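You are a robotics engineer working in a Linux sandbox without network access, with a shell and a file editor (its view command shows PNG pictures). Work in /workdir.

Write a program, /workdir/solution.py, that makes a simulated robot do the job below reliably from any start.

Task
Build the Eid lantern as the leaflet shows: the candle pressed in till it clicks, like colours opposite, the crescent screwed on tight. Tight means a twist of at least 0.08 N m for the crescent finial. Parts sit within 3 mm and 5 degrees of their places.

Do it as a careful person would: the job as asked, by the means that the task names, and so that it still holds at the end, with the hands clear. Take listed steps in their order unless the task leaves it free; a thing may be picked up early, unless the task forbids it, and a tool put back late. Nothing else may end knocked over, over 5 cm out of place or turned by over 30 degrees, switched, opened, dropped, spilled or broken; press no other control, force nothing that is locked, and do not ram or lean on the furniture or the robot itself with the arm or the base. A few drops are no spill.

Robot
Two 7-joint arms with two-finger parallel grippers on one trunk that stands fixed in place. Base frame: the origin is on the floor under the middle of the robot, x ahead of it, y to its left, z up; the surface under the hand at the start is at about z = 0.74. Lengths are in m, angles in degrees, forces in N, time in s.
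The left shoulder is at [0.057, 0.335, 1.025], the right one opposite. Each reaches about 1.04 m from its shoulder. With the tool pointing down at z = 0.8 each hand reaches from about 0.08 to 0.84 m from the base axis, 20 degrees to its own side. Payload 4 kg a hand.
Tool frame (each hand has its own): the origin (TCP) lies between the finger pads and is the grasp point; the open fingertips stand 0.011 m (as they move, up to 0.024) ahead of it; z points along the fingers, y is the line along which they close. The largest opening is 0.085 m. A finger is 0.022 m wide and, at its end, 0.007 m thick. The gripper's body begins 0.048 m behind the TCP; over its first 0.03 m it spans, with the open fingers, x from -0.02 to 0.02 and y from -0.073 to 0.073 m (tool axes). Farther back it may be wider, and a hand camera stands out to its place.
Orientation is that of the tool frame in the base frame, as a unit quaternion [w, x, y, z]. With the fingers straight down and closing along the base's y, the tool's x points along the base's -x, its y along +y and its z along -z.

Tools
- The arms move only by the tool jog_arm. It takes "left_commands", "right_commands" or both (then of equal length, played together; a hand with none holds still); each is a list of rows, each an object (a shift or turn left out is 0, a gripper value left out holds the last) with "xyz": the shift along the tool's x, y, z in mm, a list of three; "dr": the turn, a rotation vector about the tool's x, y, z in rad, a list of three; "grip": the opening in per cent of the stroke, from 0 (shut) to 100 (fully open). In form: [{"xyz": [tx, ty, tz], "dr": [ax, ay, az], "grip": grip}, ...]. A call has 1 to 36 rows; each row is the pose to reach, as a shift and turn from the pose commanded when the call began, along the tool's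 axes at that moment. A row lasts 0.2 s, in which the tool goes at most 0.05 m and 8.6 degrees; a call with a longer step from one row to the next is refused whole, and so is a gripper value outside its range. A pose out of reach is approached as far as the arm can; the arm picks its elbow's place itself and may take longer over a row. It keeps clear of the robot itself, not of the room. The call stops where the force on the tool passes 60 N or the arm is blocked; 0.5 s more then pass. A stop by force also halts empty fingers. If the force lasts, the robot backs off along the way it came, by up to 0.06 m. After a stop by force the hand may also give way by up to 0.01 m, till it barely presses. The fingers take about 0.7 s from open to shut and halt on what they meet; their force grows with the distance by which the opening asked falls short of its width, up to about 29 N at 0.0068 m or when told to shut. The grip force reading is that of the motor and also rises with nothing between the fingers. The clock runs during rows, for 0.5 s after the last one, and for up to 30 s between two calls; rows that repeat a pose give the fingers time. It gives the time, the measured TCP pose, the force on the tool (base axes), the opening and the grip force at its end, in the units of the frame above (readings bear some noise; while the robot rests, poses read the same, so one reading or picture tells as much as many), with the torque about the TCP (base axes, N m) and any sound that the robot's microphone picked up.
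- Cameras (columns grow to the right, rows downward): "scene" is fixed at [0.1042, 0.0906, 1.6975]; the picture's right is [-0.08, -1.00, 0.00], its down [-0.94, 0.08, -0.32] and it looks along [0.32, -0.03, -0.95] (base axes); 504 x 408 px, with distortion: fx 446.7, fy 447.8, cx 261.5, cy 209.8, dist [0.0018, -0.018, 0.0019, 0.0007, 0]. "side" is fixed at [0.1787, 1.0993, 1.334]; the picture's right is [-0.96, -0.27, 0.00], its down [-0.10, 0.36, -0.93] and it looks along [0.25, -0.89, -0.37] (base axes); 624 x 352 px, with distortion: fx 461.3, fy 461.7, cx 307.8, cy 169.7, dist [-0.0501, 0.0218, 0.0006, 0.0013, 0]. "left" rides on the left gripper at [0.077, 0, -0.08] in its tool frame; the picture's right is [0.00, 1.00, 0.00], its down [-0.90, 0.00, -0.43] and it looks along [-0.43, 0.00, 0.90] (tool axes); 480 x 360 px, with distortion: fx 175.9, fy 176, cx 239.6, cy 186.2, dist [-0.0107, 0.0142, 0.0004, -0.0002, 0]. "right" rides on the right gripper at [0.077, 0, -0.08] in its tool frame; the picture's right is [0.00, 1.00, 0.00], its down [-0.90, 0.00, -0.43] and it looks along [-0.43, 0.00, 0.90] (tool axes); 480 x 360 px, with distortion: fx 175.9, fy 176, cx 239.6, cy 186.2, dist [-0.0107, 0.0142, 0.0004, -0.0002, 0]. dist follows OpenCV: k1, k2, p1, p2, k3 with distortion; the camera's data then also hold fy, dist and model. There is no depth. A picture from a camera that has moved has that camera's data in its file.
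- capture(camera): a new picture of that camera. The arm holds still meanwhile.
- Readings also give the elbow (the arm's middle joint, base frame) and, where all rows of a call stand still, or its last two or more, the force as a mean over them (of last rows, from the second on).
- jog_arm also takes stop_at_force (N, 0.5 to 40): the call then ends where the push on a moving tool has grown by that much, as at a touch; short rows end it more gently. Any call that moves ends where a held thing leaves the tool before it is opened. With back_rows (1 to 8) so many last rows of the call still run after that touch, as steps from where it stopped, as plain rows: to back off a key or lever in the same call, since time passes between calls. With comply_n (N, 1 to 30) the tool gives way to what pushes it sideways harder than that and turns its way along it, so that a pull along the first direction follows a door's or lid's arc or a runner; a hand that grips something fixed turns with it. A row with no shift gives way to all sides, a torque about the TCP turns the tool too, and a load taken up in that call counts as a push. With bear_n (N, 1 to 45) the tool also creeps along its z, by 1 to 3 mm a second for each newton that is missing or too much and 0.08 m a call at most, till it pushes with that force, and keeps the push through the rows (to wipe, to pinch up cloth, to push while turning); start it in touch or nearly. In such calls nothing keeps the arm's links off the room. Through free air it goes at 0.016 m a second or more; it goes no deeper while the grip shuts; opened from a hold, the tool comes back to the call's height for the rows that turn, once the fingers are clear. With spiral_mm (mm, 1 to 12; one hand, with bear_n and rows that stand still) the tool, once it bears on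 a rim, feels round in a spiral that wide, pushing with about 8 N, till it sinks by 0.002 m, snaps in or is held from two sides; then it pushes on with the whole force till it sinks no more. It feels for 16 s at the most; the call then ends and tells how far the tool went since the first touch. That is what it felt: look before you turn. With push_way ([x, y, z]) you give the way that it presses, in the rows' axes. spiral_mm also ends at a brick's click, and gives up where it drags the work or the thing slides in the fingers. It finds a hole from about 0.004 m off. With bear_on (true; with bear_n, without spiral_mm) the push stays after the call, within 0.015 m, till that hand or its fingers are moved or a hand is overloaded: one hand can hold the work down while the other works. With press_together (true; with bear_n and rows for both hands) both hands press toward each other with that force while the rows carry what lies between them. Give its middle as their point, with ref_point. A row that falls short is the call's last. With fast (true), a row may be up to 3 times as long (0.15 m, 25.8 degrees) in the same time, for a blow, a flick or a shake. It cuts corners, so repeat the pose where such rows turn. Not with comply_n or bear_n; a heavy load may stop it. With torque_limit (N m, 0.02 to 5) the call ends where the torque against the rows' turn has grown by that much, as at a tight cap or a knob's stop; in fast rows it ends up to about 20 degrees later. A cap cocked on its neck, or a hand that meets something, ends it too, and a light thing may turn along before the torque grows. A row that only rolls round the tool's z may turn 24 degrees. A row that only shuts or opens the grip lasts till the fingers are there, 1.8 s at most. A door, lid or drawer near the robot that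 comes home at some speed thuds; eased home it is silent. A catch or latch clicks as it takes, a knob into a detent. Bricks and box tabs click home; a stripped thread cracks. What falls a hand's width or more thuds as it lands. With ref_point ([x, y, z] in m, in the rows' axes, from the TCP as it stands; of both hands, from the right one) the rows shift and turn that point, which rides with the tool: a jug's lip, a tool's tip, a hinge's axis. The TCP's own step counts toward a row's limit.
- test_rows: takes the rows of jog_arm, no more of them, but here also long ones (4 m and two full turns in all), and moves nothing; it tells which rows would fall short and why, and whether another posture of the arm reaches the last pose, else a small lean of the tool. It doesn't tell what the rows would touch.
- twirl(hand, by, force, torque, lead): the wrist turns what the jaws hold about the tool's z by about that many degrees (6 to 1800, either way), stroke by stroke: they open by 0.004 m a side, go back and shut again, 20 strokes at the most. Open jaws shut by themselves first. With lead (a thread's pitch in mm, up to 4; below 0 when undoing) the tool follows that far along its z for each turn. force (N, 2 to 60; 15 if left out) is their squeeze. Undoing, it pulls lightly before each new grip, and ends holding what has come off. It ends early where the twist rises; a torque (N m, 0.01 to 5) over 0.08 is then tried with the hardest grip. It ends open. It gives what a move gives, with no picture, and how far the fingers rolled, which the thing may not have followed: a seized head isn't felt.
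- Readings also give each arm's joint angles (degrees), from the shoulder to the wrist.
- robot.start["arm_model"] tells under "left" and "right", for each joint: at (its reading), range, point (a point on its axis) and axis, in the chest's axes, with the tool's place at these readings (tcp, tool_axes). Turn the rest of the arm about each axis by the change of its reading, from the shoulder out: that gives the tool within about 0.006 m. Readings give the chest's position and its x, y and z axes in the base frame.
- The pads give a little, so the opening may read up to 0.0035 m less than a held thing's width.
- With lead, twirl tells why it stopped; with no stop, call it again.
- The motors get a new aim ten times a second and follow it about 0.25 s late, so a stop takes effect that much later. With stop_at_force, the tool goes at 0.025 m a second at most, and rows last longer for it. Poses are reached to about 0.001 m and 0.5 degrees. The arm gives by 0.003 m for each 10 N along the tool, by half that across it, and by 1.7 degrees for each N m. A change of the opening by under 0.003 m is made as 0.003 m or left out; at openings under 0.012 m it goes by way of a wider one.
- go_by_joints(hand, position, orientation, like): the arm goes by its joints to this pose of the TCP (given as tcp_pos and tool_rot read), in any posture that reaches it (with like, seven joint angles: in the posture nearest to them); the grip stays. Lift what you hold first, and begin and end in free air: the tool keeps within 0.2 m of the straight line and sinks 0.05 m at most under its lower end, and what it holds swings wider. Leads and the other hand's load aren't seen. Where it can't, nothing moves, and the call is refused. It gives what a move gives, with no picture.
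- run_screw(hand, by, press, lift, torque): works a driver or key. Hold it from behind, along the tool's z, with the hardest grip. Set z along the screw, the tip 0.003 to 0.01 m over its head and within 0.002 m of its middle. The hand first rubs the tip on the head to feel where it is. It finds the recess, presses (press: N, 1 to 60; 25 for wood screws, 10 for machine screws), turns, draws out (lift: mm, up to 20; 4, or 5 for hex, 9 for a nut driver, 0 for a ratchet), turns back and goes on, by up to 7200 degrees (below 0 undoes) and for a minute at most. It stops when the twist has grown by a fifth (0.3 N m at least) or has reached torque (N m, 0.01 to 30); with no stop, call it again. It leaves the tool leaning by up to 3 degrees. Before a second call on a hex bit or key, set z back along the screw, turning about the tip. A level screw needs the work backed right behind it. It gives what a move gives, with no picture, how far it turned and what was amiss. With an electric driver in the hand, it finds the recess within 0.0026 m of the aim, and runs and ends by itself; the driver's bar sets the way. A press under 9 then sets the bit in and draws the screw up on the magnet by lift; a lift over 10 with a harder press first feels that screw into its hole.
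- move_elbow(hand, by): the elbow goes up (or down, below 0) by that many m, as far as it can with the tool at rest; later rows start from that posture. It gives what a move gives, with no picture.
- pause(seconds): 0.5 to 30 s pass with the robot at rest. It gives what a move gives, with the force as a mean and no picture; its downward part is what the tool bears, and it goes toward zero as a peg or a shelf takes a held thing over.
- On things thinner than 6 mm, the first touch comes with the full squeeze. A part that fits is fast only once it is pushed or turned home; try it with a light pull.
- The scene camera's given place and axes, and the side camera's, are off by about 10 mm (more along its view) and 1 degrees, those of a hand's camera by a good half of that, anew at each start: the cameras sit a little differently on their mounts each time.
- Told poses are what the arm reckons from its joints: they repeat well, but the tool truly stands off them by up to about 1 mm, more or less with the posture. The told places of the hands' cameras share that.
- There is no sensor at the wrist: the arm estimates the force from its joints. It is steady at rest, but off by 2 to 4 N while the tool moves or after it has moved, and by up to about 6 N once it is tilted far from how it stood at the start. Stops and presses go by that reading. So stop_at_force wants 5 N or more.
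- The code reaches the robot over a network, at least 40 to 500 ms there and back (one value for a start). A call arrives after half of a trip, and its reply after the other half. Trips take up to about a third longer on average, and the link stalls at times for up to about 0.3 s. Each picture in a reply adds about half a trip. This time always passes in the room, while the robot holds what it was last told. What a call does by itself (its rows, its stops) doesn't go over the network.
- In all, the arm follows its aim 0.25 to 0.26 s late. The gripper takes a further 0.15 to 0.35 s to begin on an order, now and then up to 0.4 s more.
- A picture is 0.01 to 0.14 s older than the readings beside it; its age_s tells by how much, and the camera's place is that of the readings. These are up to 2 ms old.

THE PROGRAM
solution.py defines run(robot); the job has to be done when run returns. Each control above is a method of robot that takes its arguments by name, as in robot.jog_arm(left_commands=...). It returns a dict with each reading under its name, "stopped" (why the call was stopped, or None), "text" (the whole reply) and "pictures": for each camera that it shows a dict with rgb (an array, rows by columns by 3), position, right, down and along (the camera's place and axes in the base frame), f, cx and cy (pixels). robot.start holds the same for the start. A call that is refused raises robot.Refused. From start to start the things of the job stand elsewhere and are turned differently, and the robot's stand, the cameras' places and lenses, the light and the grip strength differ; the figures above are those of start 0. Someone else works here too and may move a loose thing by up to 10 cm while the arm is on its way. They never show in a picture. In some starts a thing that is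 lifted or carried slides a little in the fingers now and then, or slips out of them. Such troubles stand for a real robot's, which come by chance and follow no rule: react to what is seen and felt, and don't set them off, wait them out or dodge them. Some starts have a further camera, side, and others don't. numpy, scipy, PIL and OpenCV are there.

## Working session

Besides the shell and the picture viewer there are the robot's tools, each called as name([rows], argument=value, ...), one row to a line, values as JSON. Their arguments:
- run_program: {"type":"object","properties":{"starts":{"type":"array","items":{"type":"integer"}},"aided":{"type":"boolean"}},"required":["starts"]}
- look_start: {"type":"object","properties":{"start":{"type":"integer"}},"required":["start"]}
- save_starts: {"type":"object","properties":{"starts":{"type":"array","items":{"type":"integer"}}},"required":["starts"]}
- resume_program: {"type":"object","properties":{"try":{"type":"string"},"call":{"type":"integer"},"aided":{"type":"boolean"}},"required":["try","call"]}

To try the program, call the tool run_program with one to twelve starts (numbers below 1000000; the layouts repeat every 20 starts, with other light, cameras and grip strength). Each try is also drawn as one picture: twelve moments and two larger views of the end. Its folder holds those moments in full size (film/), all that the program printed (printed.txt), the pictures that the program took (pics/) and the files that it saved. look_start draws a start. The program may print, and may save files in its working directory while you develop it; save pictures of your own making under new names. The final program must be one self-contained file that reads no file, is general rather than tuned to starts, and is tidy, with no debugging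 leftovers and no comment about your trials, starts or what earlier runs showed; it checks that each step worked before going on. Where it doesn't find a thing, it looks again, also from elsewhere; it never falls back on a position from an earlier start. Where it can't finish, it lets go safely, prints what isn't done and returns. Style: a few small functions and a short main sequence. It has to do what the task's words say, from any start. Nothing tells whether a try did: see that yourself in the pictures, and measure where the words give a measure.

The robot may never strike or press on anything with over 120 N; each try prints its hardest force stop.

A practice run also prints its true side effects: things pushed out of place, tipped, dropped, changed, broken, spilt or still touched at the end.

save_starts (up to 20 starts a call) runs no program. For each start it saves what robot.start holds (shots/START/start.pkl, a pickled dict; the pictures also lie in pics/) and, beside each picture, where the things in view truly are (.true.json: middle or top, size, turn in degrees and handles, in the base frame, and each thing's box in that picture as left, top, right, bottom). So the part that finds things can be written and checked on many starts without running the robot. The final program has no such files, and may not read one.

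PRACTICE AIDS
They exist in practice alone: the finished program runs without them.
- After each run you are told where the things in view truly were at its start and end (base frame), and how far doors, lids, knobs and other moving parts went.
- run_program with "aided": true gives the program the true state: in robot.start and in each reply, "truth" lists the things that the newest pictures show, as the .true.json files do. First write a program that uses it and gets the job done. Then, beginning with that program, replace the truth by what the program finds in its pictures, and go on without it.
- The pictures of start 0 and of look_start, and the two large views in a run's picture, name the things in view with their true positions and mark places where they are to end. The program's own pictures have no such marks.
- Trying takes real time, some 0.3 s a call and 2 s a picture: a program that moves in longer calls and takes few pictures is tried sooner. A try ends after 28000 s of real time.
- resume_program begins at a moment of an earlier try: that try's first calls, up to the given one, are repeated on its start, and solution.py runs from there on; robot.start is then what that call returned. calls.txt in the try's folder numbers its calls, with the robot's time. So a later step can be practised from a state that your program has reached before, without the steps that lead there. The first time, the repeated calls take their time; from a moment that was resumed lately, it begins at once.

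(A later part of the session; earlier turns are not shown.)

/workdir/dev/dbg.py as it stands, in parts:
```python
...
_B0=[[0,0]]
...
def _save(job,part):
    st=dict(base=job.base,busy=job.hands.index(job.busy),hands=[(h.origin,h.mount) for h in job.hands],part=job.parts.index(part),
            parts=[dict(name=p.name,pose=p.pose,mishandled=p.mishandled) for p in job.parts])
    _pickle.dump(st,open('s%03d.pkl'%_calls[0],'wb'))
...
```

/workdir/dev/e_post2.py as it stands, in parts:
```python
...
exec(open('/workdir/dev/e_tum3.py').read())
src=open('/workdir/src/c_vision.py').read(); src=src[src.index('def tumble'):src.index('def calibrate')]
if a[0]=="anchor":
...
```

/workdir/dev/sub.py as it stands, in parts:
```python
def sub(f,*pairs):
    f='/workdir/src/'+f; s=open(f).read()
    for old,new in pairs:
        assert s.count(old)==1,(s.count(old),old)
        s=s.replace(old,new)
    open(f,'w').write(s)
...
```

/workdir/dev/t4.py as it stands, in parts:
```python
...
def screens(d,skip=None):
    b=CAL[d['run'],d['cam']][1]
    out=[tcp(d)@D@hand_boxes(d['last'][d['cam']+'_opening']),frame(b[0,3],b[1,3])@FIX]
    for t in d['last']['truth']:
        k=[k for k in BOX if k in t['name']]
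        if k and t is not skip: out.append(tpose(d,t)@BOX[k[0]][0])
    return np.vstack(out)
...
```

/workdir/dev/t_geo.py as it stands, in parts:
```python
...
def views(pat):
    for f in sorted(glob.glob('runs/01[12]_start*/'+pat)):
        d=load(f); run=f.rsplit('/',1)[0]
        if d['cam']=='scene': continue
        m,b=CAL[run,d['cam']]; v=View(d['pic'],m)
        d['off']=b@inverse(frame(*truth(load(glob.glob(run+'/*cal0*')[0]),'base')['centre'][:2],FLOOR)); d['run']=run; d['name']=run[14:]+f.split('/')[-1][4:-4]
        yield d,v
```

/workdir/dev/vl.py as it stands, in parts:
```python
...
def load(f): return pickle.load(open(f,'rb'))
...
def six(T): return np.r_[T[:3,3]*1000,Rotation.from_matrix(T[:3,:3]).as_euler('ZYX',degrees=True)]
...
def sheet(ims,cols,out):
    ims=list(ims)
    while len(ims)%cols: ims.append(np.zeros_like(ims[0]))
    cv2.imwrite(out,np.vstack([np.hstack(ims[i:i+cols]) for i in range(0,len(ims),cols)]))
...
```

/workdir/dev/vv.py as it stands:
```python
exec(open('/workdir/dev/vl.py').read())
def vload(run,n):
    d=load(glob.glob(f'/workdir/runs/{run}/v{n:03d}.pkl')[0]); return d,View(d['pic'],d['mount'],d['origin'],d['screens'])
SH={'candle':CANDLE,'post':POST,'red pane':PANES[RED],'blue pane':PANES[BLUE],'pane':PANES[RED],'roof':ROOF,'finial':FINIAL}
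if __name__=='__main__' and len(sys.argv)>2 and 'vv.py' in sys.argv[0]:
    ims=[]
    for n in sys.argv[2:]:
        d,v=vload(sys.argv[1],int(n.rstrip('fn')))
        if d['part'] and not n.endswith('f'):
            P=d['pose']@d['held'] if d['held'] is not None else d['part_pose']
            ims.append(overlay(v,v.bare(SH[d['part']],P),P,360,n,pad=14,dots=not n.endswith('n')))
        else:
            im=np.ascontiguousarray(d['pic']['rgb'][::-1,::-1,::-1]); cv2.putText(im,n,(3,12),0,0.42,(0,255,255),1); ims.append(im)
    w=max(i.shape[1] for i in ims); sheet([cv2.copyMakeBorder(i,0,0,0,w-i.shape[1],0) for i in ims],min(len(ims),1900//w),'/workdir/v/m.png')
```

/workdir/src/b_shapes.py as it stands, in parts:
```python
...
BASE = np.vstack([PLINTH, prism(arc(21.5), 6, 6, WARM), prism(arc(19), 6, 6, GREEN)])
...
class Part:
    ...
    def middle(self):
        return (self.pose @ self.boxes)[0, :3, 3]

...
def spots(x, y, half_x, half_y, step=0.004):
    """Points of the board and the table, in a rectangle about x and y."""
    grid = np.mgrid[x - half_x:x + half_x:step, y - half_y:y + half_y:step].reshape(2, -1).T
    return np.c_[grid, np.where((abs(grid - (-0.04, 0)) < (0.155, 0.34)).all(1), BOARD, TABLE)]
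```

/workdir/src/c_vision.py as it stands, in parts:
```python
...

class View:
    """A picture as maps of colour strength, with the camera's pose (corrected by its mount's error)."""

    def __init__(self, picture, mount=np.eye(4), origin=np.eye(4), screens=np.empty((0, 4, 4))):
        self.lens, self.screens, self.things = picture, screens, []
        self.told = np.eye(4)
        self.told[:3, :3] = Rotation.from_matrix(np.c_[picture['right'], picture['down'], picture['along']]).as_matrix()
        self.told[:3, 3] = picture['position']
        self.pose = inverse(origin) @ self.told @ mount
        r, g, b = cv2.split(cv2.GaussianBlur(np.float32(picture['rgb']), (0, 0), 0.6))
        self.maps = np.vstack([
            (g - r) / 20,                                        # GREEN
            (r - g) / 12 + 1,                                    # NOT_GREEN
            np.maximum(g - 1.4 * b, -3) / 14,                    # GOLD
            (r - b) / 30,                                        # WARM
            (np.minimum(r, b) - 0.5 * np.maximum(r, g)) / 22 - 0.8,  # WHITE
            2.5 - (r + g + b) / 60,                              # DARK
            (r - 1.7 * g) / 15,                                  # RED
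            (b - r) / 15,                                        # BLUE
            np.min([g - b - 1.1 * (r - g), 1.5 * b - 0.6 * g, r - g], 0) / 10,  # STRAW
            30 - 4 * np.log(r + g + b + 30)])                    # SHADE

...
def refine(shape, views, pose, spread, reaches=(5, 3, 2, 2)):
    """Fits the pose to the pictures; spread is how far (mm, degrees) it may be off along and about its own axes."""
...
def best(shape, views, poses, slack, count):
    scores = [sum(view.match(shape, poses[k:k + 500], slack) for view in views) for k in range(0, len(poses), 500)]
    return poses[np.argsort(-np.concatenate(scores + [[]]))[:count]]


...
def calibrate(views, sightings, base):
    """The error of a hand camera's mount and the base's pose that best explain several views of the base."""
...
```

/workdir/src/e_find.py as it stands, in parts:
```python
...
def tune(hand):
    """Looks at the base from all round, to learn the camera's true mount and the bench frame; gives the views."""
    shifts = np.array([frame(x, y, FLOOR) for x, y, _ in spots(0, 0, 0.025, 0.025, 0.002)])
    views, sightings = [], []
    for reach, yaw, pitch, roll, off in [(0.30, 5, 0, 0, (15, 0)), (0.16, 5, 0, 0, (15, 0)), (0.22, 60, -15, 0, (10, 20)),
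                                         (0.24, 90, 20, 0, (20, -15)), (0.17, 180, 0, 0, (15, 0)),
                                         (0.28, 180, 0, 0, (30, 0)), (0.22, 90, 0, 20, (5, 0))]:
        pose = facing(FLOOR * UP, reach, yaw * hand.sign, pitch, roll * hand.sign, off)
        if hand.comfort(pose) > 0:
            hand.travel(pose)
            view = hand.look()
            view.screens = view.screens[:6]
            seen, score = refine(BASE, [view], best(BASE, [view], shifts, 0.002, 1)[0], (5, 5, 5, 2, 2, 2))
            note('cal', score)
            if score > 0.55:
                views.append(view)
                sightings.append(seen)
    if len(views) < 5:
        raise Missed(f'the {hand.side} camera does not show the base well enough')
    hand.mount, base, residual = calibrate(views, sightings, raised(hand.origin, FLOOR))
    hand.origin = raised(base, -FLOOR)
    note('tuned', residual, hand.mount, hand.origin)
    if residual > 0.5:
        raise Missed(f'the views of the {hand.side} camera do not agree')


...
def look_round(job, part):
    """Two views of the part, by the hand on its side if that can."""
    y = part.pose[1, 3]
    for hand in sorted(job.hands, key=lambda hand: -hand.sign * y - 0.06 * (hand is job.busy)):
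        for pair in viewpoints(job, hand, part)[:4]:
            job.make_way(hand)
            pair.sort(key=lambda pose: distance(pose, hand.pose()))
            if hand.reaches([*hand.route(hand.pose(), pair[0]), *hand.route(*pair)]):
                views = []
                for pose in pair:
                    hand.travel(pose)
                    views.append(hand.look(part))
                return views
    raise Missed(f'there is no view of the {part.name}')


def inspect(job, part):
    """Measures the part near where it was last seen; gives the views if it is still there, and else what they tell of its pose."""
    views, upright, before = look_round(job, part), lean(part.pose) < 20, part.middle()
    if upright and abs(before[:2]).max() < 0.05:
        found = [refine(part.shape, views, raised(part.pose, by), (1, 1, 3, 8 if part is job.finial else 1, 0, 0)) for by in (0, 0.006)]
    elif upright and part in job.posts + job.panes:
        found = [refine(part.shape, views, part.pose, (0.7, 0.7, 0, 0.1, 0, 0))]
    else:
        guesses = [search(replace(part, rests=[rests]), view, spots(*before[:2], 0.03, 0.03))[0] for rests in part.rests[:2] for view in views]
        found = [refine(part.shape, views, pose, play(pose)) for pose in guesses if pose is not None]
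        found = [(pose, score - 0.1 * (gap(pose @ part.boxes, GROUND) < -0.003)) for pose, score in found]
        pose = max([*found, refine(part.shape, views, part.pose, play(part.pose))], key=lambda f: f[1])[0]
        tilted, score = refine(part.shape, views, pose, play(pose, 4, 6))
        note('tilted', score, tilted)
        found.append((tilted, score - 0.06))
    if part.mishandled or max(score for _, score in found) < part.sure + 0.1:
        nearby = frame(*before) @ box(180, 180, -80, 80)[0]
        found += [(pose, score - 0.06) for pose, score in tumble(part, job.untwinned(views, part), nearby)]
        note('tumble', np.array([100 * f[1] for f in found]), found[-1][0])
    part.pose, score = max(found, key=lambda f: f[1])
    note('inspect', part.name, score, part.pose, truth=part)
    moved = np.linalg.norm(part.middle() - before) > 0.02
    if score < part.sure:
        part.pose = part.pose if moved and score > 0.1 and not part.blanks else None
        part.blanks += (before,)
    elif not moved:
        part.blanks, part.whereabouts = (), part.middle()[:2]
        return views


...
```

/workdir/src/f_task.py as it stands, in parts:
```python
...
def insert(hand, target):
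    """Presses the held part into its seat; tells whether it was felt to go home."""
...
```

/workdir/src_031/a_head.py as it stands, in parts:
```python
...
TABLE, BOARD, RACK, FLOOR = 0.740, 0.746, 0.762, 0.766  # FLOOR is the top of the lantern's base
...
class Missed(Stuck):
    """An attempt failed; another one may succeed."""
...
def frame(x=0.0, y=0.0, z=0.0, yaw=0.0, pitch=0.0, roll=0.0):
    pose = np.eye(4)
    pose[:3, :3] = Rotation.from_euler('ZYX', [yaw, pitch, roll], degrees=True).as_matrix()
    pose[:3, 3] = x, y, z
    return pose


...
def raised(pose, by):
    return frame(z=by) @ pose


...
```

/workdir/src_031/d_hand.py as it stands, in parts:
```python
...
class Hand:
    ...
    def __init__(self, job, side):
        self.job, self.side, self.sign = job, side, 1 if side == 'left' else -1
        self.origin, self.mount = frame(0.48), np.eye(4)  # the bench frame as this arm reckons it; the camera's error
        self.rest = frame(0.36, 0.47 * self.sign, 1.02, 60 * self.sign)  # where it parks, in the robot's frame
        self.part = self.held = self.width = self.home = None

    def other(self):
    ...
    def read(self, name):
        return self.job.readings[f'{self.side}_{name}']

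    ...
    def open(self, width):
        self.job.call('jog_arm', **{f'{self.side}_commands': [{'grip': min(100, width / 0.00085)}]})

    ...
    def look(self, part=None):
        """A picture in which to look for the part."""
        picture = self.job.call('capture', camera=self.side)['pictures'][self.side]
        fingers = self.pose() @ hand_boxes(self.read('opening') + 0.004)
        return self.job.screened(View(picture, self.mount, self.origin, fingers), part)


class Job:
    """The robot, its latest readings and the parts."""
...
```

View /workdir/v/m.png

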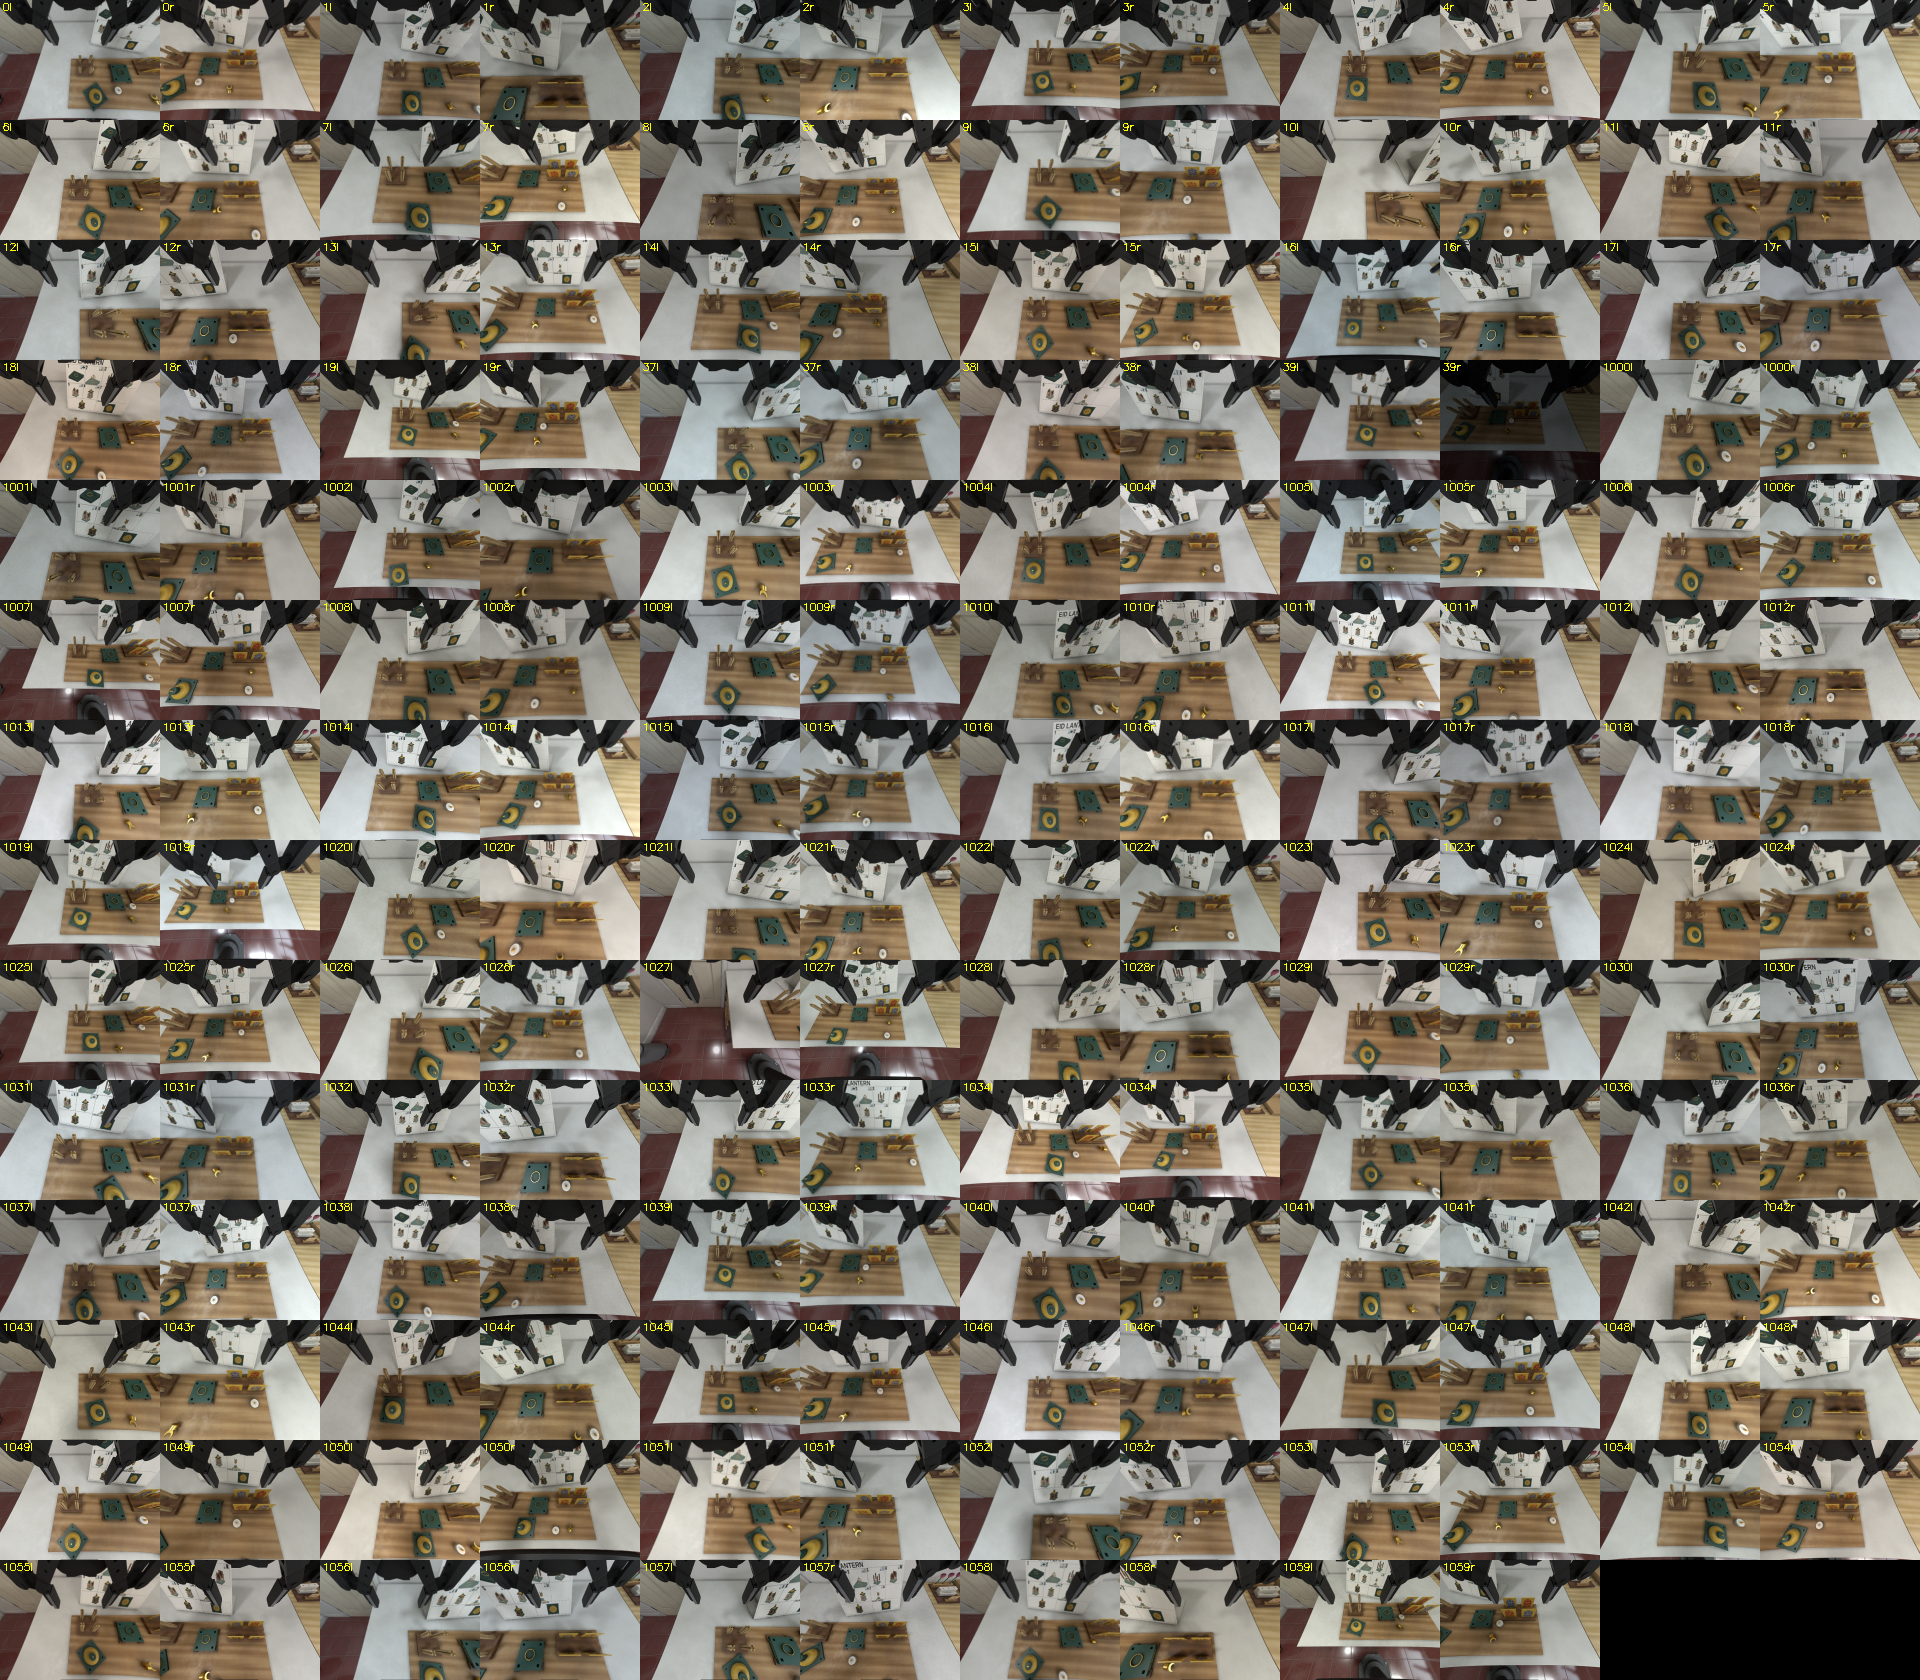

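```bash
cd /workdir && cat > dev/e_exp4.py <<'E'
import sys; sys.argv=['x']
exec(open('/workdir/dev/vv.py').read().split("if __name__")[0])
P=[]
for d in sorted(glob.glob('shots/*'),key=lambda s:int(s.split('/')[1])):
    s=pickle.load(open(d+'/start.pkl','rb'))
    for c in ('left','right'):
        R=Rotation.from_quat(s[c+'_tool_rot'],scalar_first=True).as_matrix()@np.diag([-1,1,-1])
        P.append([int(d.split('/')[1]),c=='left',*s[c+'_tcp_pos'],*Rotation.from_matrix(R).as_euler('ZYX',degrees=True),s[c+'_opening']])
P=np.array(P)
for c in (1,0):
    Q=P[P[:,1]==c]; print(np.percentile(Q[:,2:],[0,5,50,95,100],axis=0)); print(Q[np.argsort(Q[:,4])[:4]]); print(Q[np.argsort(-abs(Q[:,3]))[:3]])
def lin(x): x=x/255; return np.where(x<0.04045,x/12.92,((x+0.055)/1.055)**2.4)
def enc(x): return 255*np.where(x<0.0031308,x*12.92,1.055*np.maximum(x,1e-9)**(1/2.4)-0.055)
def white(im):
    f=im.reshape(-1,3).astype(float); l=f.sum(1); return f[(l>np.percentile(l,85))&(l<np.percentile(l,97))].mean(0)
for run in sorted(glob.glob('runs/03[24]_*')):
    out=run[5:]
    for c in ('left','right'):
        w0=white(cv2.imread(run+f'/pics/000_{c}.png')[:,:,::-1])
        f=[f for f in sorted(glob.glob(run+f'/pics/*_{c}.png')) if '000_' not in f]
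        out+=f' | {np.round(w0)} {np.round(white(cv2.imread(f[0])[:,:,::-1]))} {np.round(white(cv2.imread(f[1])[:,:,::-1]))}'
    print(out)
ims=[]
for n in (2,3,5,8,9,11):
    d,v=vload('034_start39',n); w=white(vload('034_start39',2 if n<8 else 8)[0]['pic']['rgb'])
    im=enc(lin(d['pic']['rgb'].astype(float))*lin(np.array([180,181,176.]))/lin(w)); ims.append(np.uint8(np.clip(im,0,255))[::-1,::-1,::-1].copy())
sheet(ims,3,'v/m.png')
E
python3 dev/e_exp4.py
```

```text
[[ 0.41  0.08  0.99 -0.11 -0.23 -0.11  0.09]
 [ 0.42  0.13  0.99 -0.   -0.11 -0.11  0.09]
 [ 0.48  0.26  1.04  0.    0.    0.    0.09]
 [ 0.54  0.39  1.09  0.11  0.11  0.11  0.09]
 [ 0.55  0.63  1.1   0.23  0.23  0.11  0.09]]
[[   7.      1.      0.52    0.17    0.99    0.23    0.23   -0.11    0.09]
 [  12.      1.      0.52    0.35    0.99    0.      0.      0.      0.09]
 [  10.      1.      0.54    0.48    0.99    0.     -0.11    0.      0.09]
 [1026.      1.      0.51    0.29    0.99    0.      0.      0.      0.09]]
[[1027.      1.      0.43    0.63    1.05    0.      0.      0.      0.09]
 [  10.      1.      0.54    0.48    0.99    0.     -0.11    0.      0.09]
 [1056.      1.      0.53    0.4     1.01    0.11    0.      0.      0.09]]
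[[ 0.37 -0.34  0.99 -0.46 -0.23 -0.23  0.09]
 [ 0.42 -0.29  0.99 -0.11 -0.22 -0.11  0.09]
 [ 0.47 -0.16  1.04  0.    0.    0.    0.09]
 [ 0.53 -0.07  1.09  0.22  0.1   0.11  0.09]
 [ 0.56 -0.04  1.1   0.23  0.23  0.23  0.09]]
[[1049.      0.      0.52   -0.16    0.99    0.23   -0.11    0.11    0.09]
 [1046.      0.      0.52   -0.15    0.99    0.11    0.      0.      0.09]
 [1035.      0.      0.52   -0.16    0.99    0.23    0.      0.      0.09]
 [1002.      0.      0.52   -0.15    0.99    0.11    0.     -0.11    0.09]]
[[   5.      0.      0.53   -0.34    1.01    0.     -0.23    0.      0.09]
 [1058.      0.      0.54   -0.31    0.99    0.11    0.      0.      0.09]
 [   1.      0.      0.56   -0.31    0.99    0.      0.      0.      0.09]]
032_start20 | [209. 203. 191.] [179. 173. 162.] [193. 186. 175.] | [212. 217. 212.] [209. 213. 209.] [186. 190. 185.]
032_start21 | [197. 198. 189.] [201. 202. 193.] [180. 180. 172.] | [163. 163. 160.] [148. 148. 143.] [137. 134. 126.]
032_start22 | [194. 193. 190.] [188. 187. 182.] [199. 197. 192.] | [202. 212. 217.] [190. 199. 202.] [179. 185. 185.]
032_start23 | [189. 183. 175.] [186. 180. 171.] [182. 176. 167.] | [205. 203. 194.] [197. 196. 187.] [175. 175. 167.]
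032_start24 | [176. 177. 169.] [185. 185. 176.] [160. 159. 151.] | [201. 198. 192.] [182. 179. 173.] [171. 169. 162.]
032_start25 | [185. 189. 187.] [170. 174. 172.] [173. 176. 173.] | [159. 159. 150.] [178. 177. 166.] [162. 161. 150.]
032_start26 | [204. 207. 205.] [234. 235. 230.] [238. 239. 234.] | [209. 214. 209.] [204. 208. 203.] [177. 181. 176.]
032_start27 | [196. 194. 188.] [196. 194. 185.] [192. 189. 180.] | [192. 197. 195.] [194. 200. 199.] [159. 164. 163.]
032_start28 | [192. 194. 189.] [191. 191. 185.] [195. 195. 189.] | [171. 176. 175.] [173. 178. 177.] [153. 157. 156.]
032_start29 | [168. 169. 165.] [192. 192. 187.] [187. 187. 181.] | [191. 191. 185.] [198. 198. 191.] [165. 165. 159.]
034_start35 | [209. 202. 192.] [197. 190. 180.] [190. 183. 172.] | [193. 197. 189.] [182. 184. 175.] [153. 154. 145.]
034_start36 | [193. 199. 196.] [208. 213. 210.] [187. 192. 188.] | [184. 185. 182.] [164. 164. 160.] [141. 141. 138.]
034_start38 | [196. 190. 184.] [222. 214. 207.] [221. 214. 206.] | [188. 190. 187.] [181. 183. 180.] [162. 162. 157.]
034_start39 | [168. 170. 169.] [168. 170. 168.] [159. 160. 158.] | [54. 57. 57.] [58. 60. 60.] [46. 47. 45.]
034_start54 | [200. 204. 203.] [214. 218. 216.] [202. 205. 203.] | [183. 185. 181.] [177. 178. 174.] [168. 170. 166.]
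```

View /workdir/v/m.png

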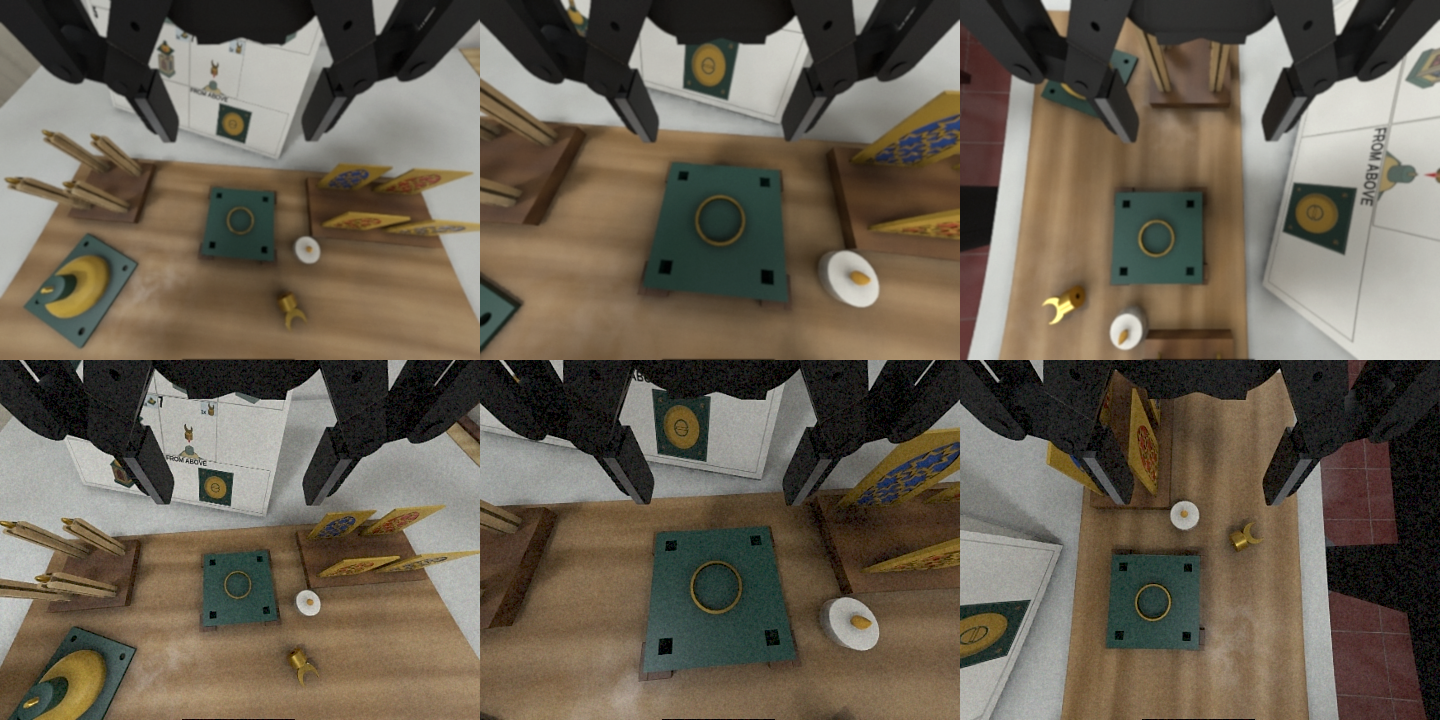

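```bash
cd /workdir && python3 - <<'E'
import sys; sys.path.insert(0,'dev')
from sub import *
sub('src/c_vision.py',
('''class View:
    """A picture as maps of colour strength, with the camera's pose (corrected by its mount's error)."""

    def __init__(self, picture, mount=np.eye(4), origin=np.eye(4), screens=np.empty((0, 4, 4))):
''','''TOE = 14  # a change of exposure scales pixel values about this much below zero


def gains(rgb):
    """Per channel: the gain that gives the white of the table and the leaflet its usual tint and brightness."""
    colours = rgb.reshape(-1, 3)
    brightness = colours.sum(1)
    low, high = np.percentile(brightness, (85, 97))
    white = colours[(low <= brightness) & (brightness <= high)].mean(0)
    return np.float32((np.clip(white[1], 180, 200) * np.array([0.99, 1, 0.97]) + TOE) / (white + TOE))


class View:
    """A picture as maps of colour strength, with the camera's pose (corrected by its mount's error)."""

    def __init__(self, picture, mount, origin, screens, gain):
'''),
('''        r, g, b = cv2.split(cv2.GaussianBlur(np.float32(picture['rgb']), (0, 0), 0.6))
''','''        rgb = np.maximum((np.float32(picture['rgb']) + TOE) * gain - TOE, 0)
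        r, g, b = cv2.split(cv2.GaussianBlur(rgb, (0, 0), 0.6 * max(1.0, float(gain[1])) ** 0.4))
'''))
sub('src/d_hand.py',
('''        self.part = self.held = self.width = self.home = None
''','''        self.gain = gains(job.readings['pictures'][side]['rgb'])
        self.part = self.held = self.width = self.home = None
'''),
('View(picture, self.mount, self.origin, fingers)','View(picture, self.mount, self.origin, fingers, self.gain)'))
sub('dev/vv.py',("return d,View(d['pic'],d['mount'],d['origin'],d['screens'])","return d,View(d['pic'],d['mount'],d['origin'],d['screens'],rgain(run,d['side']))"),
('def vload','''RAW=[0]
def rgain(run,side):
    f=f'/workdir/runs/{run}/pics/000_{side}.png'; im=cv2.imread(f)
    return np.ones(3,np.float32) if im is None or RAW[0] else gains(im[:,:,::-1])
def vload'''))
E
cat dev/x_resume.py; cat > dev/e_exp5.py <<'E'
import sys; sys.argv=['x']
exec(open('/workdir/dev/vv.py').read().split("if __name__")[0])
shifts = np.array([frame(x, y, FLOOR) for x, y, _ in spots(0, 0, 0.025, 0.025, 0.002)])
for run in ['034_start39','032_start22','032_start21','034_start35']:
  for raw in (1,0):
    RAW[0]=raw; out=''
    for ns in (range(2,8),range(8,14)):
        V=[];S=[];sc=[]
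        for n in ns:
            d,v=vload(run,n); v.screens=v.screens[:6]
            if d['side']!=vload(run,ns[2])[0]['side'] or not np.allclose(d['mount'],np.eye(4)): continue
            seen,score=refine(BASE,[v],best(BASE,[v],shifts,0.002,1)[0],(5,5,5,2,2,2)); V.append(v);S.append(seen);sc.append(score)
        m,b,r=calibrate(V,S,raised(d['origin'],FLOOR)); out+=f' | {np.round(sc,2)} {r:.2f} {six(m).round(1)} {six(b)[:4].round(1)}'
    print(run,raw,out)
E
python3 dev/e_exp5.py
```

```text
# ---- development only: goes on from a saved state
def run(robot):
    job=Job(robot)
    st=_pickle.load(open(STATE,'rb')); job.base=st['base']; job.busy=job.hands[st['busy']]
    for h,(o,m) in zip(job.hands,st['hands']): h.origin,h.mount=o,m
    _B0[0]=(job.hands[0].origin)[:3,3]
    for p,d in zip(job.parts,st['parts']):
        p.__dict__.update(d)
        if 'pane' in p.name:
            c=RED if 'red' in p.name else BLUE; p.shape=PANES[c]
    first=job.parts[st['part']]
    job.parts[5:9]=sorted(job.panes,key=lambda p:p.name!='red pane')
    k=job.parts.index(first)
    try:
        for p,seat in list(zip(job.parts,SEATS))[k:k+STEPS]: fit(job,p,seat)
    except Stuck as miss: note('STUCK',miss); print(miss)
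    job.make_way(None)Traceback (most recent call last):
  File "<stdin>", line 3, in <module>
  File "/workdir/dev/sub.py", line 2, in sub
    f='/workdir/src/'+f; s=open(f).read()
                           ~~~~^^^
FileNotFoundError: [Errno 2] No such file or directory: '/workdir/src/src/c_vision.py'
Traceback (most recent call last):
  File "/workdir/dev/e_exp5.py", line 6, in <module>
    RAW[0]=raw; out=''
    ^^^
NameError: name 'RAW' is not defined. Did you mean: 'raw'?
```

```bash
cd /workdir && cat dev/sub.py && python3 - <<'E'
import sys; sys.path.insert(0,'dev')
from sub import *
sub('c_vision.py',
('''class View:
    """A picture as maps of colour strength, with the camera's pose (corrected by its mount's error)."""

    def __init__(self, picture, mount=np.eye(4), origin=np.eye(4), screens=np.empty((0, 4, 4))):
''','''TOE = 14  # a change of exposure scales pixel values about this much below zero


def gains(rgb):
    """Per channel: the gain that gives the white of the table and the leaflet its usual tint and brightness."""
    colours = rgb.reshape(-1, 3)
    brightness = colours.sum(1)
    low, high = np.percentile(brightness, (85, 97))
    white = colours[(low <= brightness) & (brightness <= high)].mean(0)
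    return np.float32((np.clip(white[1], 180, 200) * np.array([0.99, 1, 0.97]) + TOE) / (white + TOE))


class View:
    """A picture as maps of colour strength, with the camera's pose (corrected by its mount's error)."""

    def __init__(self, picture, mount, origin, screens, gain):
'''),
('''        r, g, b = cv2.split(cv2.GaussianBlur(np.float32(picture['rgb']), (0, 0), 0.6))
''','''        rgb = np.maximum((np.float32(picture['rgb']) + TOE) * gain - TOE, 0)
        r, g, b = cv2.split(cv2.GaussianBlur(rgb, (0, 0), 0.6 * max(1.0, float(gain[1])) ** 0.4))
'''))
sub('d_hand.py',
('''        self.part = self.held = self.width = self.home = None
''','''        self.gain = gains(job.readings['pictures'][side]['rgb'])
        self.part = self.held = self.width = self.home = None
'''),
('View(picture, self.mount, self.origin, fingers)','View(picture, self.mount, self.origin, fingers, self.gain)'))
sub('../dev/vv.py',("return d,View(d['pic'],d['mount'],d['origin'],d['screens'])","return d,View(d['pic'],d['mount'],d['origin'],d['screens'],rgain(run,d['side']))"),
('def vload','''RAW=[0]
def rgain(run,side):
    f=f'/workdir/runs/{run}/pics/000_{side}.png'; im=cv2.imread(f) if os.path.exists(f) else None
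    return np.ones(3,np.float32) if im is None or RAW[0] else gains(im[:,:,::-1])
import os
def vload'''))
sub('../dev/x_resume.py',("    job=Job(robot)\n","    global gains\n    gains=lambda rgb:np.ones(3,np.float32)\n    robot.start['pictures']={s:{'rgb':None} for s in ('left','right')}\n    job=Job(robot)\n"),
("    _B0[0]=","    for h,g in zip(job.hands,st.get('gains',[])): h.gain=g\n    _B0[0]="))
sub('../dev/dbg.py',("st=dict(base=job.base,","st=dict(gains=[h.gain for h in job.hands],base=job.base,"))
E
python3 dev/e_exp5.py
```

```text
def sub(f,*pairs):
    f='/workdir/src/'+f; s=open(f).read()
    for old,new in pairs:
        assert s.count(old)==1,(s.count(old),old)
        s=s.replace(old,new)
    open(f,'w').write(s)
def func(f,name,new):
    import re
    f='/workdir/src/'+f; s=open(f).read()
    m=re.search(r'^def %s\(.*?(?=^def |^class |^# ---|\Z)'%name,s,flags=re.S|re.M); assert m,name
    s=s[:m.start()]+(new.strip('\n')+'\n\n\n' if new else '')+s[m.end():]
    open(f,'w').write(s)
034_start39 1  | [0.69 0.76 0.71 0.78 0.78 0.79] 0.14 [ 1.1  0.4 -3.7  0.6 -0.2 -0.5] [567.7   7.7 765.3  -0.1] | [0.43 0.44 0.37 0.44 0.43 0.46] 0.08 [-1.1  4.   1.5 -0.5  0.  -0.5] [566.6   7.1 765.4   0.1]
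034_start39 0  | [0.7  0.77 0.72 0.8  0.79 0.8 ] 0.15 [ 1.1  0.4 -3.7  0.6 -0.2 -0.5] [567.7   7.7 765.3  -0.1] | [0.74 0.77 0.64 0.77 0.74 0.79] 0.13 [-1.   3.9  1.9 -0.4 -0.  -0.5] [566.6   7.1 765.   -0. ]
032_start22 1  | [0.74 0.8  0.71 0.8  0.8  0.83] 0.12 [ 4.2 -2.4 13.   0.1 -0.4 -0.3] [467.4 -43.6 765.9   0. ] | [0.79 0.88 0.74 0.87 0.85] 0.09 [-0.   3.  -1.  -0.  -0.5  0.1] [467.8 -43.5 766.2   0.2]
032_start22 0  | [0.74 0.81 0.72 0.81 0.81 0.83] 0.12 [ 4.2 -2.4 13.   0.1 -0.4 -0.3] [467.4 -43.6 765.9   0. ] | [0.79 0.87 0.74 0.87 0.83] 0.09 [-0.   3.  -1.  -0.  -0.5  0.1] [467.8 -43.5 766.2   0.2]
032_start21 1  | [0.77 0.87 0.75 0.87 0.85 0.85] 0.12 [ 4.2  5.  -7.6 -0.2 -0.1 -0.2] [417.8 -93.8 766.3   0.1] | [0.76 0.83 0.7  0.85 0.81] 0.08 [-4.8  3.3 -9.7  0.   0.7 -0.2] [416.6 -92.1 765.8   0.1]
032_start21 0  | [0.77 0.87 0.75 0.87 0.85 0.85] 0.12 [ 4.2  5.  -7.6 -0.2 -0.1 -0.2] [417.8 -93.8 766.3   0.1] | [0.78 0.85 0.72 0.87 0.83] 0.08 [-4.8  3.3 -9.7  0.   0.7 -0.2] [416.6 -92.1 765.8   0.1]
034_start35 1  | [0.73 0.81 0.72 0.79 0.79 0.83] 0.13 [-2.1 -1.4 -3.6 -0.6  0.2 -0.2] [467.1   7.4 766.8   0.1] | [0.81 0.87 0.76 0.87 0.88] 0.07 [-6.3 -0.5 -0.2 -0.4  0.1  0.6] [467.    6.4 765.1  -0.1]
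034_start35 0  | [0.73 0.82 0.74 0.81 0.82 0.84] 0.12 [-2.1 -1.4 -3.7 -0.6  0.2 -0.2] [467.1   7.4 766.8   0.1] | [0.81 0.87 0.76 0.87 0.87] 0.07 [-6.3 -0.5 -0.2 -0.4  0.1  0.6] [467.    6.4 765.1  -0.1]
```

```bash
cd /workdir && python3 - <<'E'
import sys; sys.path.insert(0,'dev')
from sub import *
sub('e_find.py',
('''    """Two views of the part, by the hand on its side if that can."""''','''    """Two views of the part, by the hand on its side if that can; none if neither can."""'''),
('''                return views
    raise Missed(f'there is no view of the {part.name}')
''','''                return views
    return []
'''),
('''part.middle()
    if upright and abs''','''part.middle()
    if not views:
        part.pose, part.blanks = None, (*part.blanks, before)
        return None
    if upright and abs'''),
('''to learn the camera's true mount and the bench frame; gives the views."""''','''to learn the camera's true mount and the bench frame."""'''))
E
python3 dev/mk.py
```

```text
1268 lines
```

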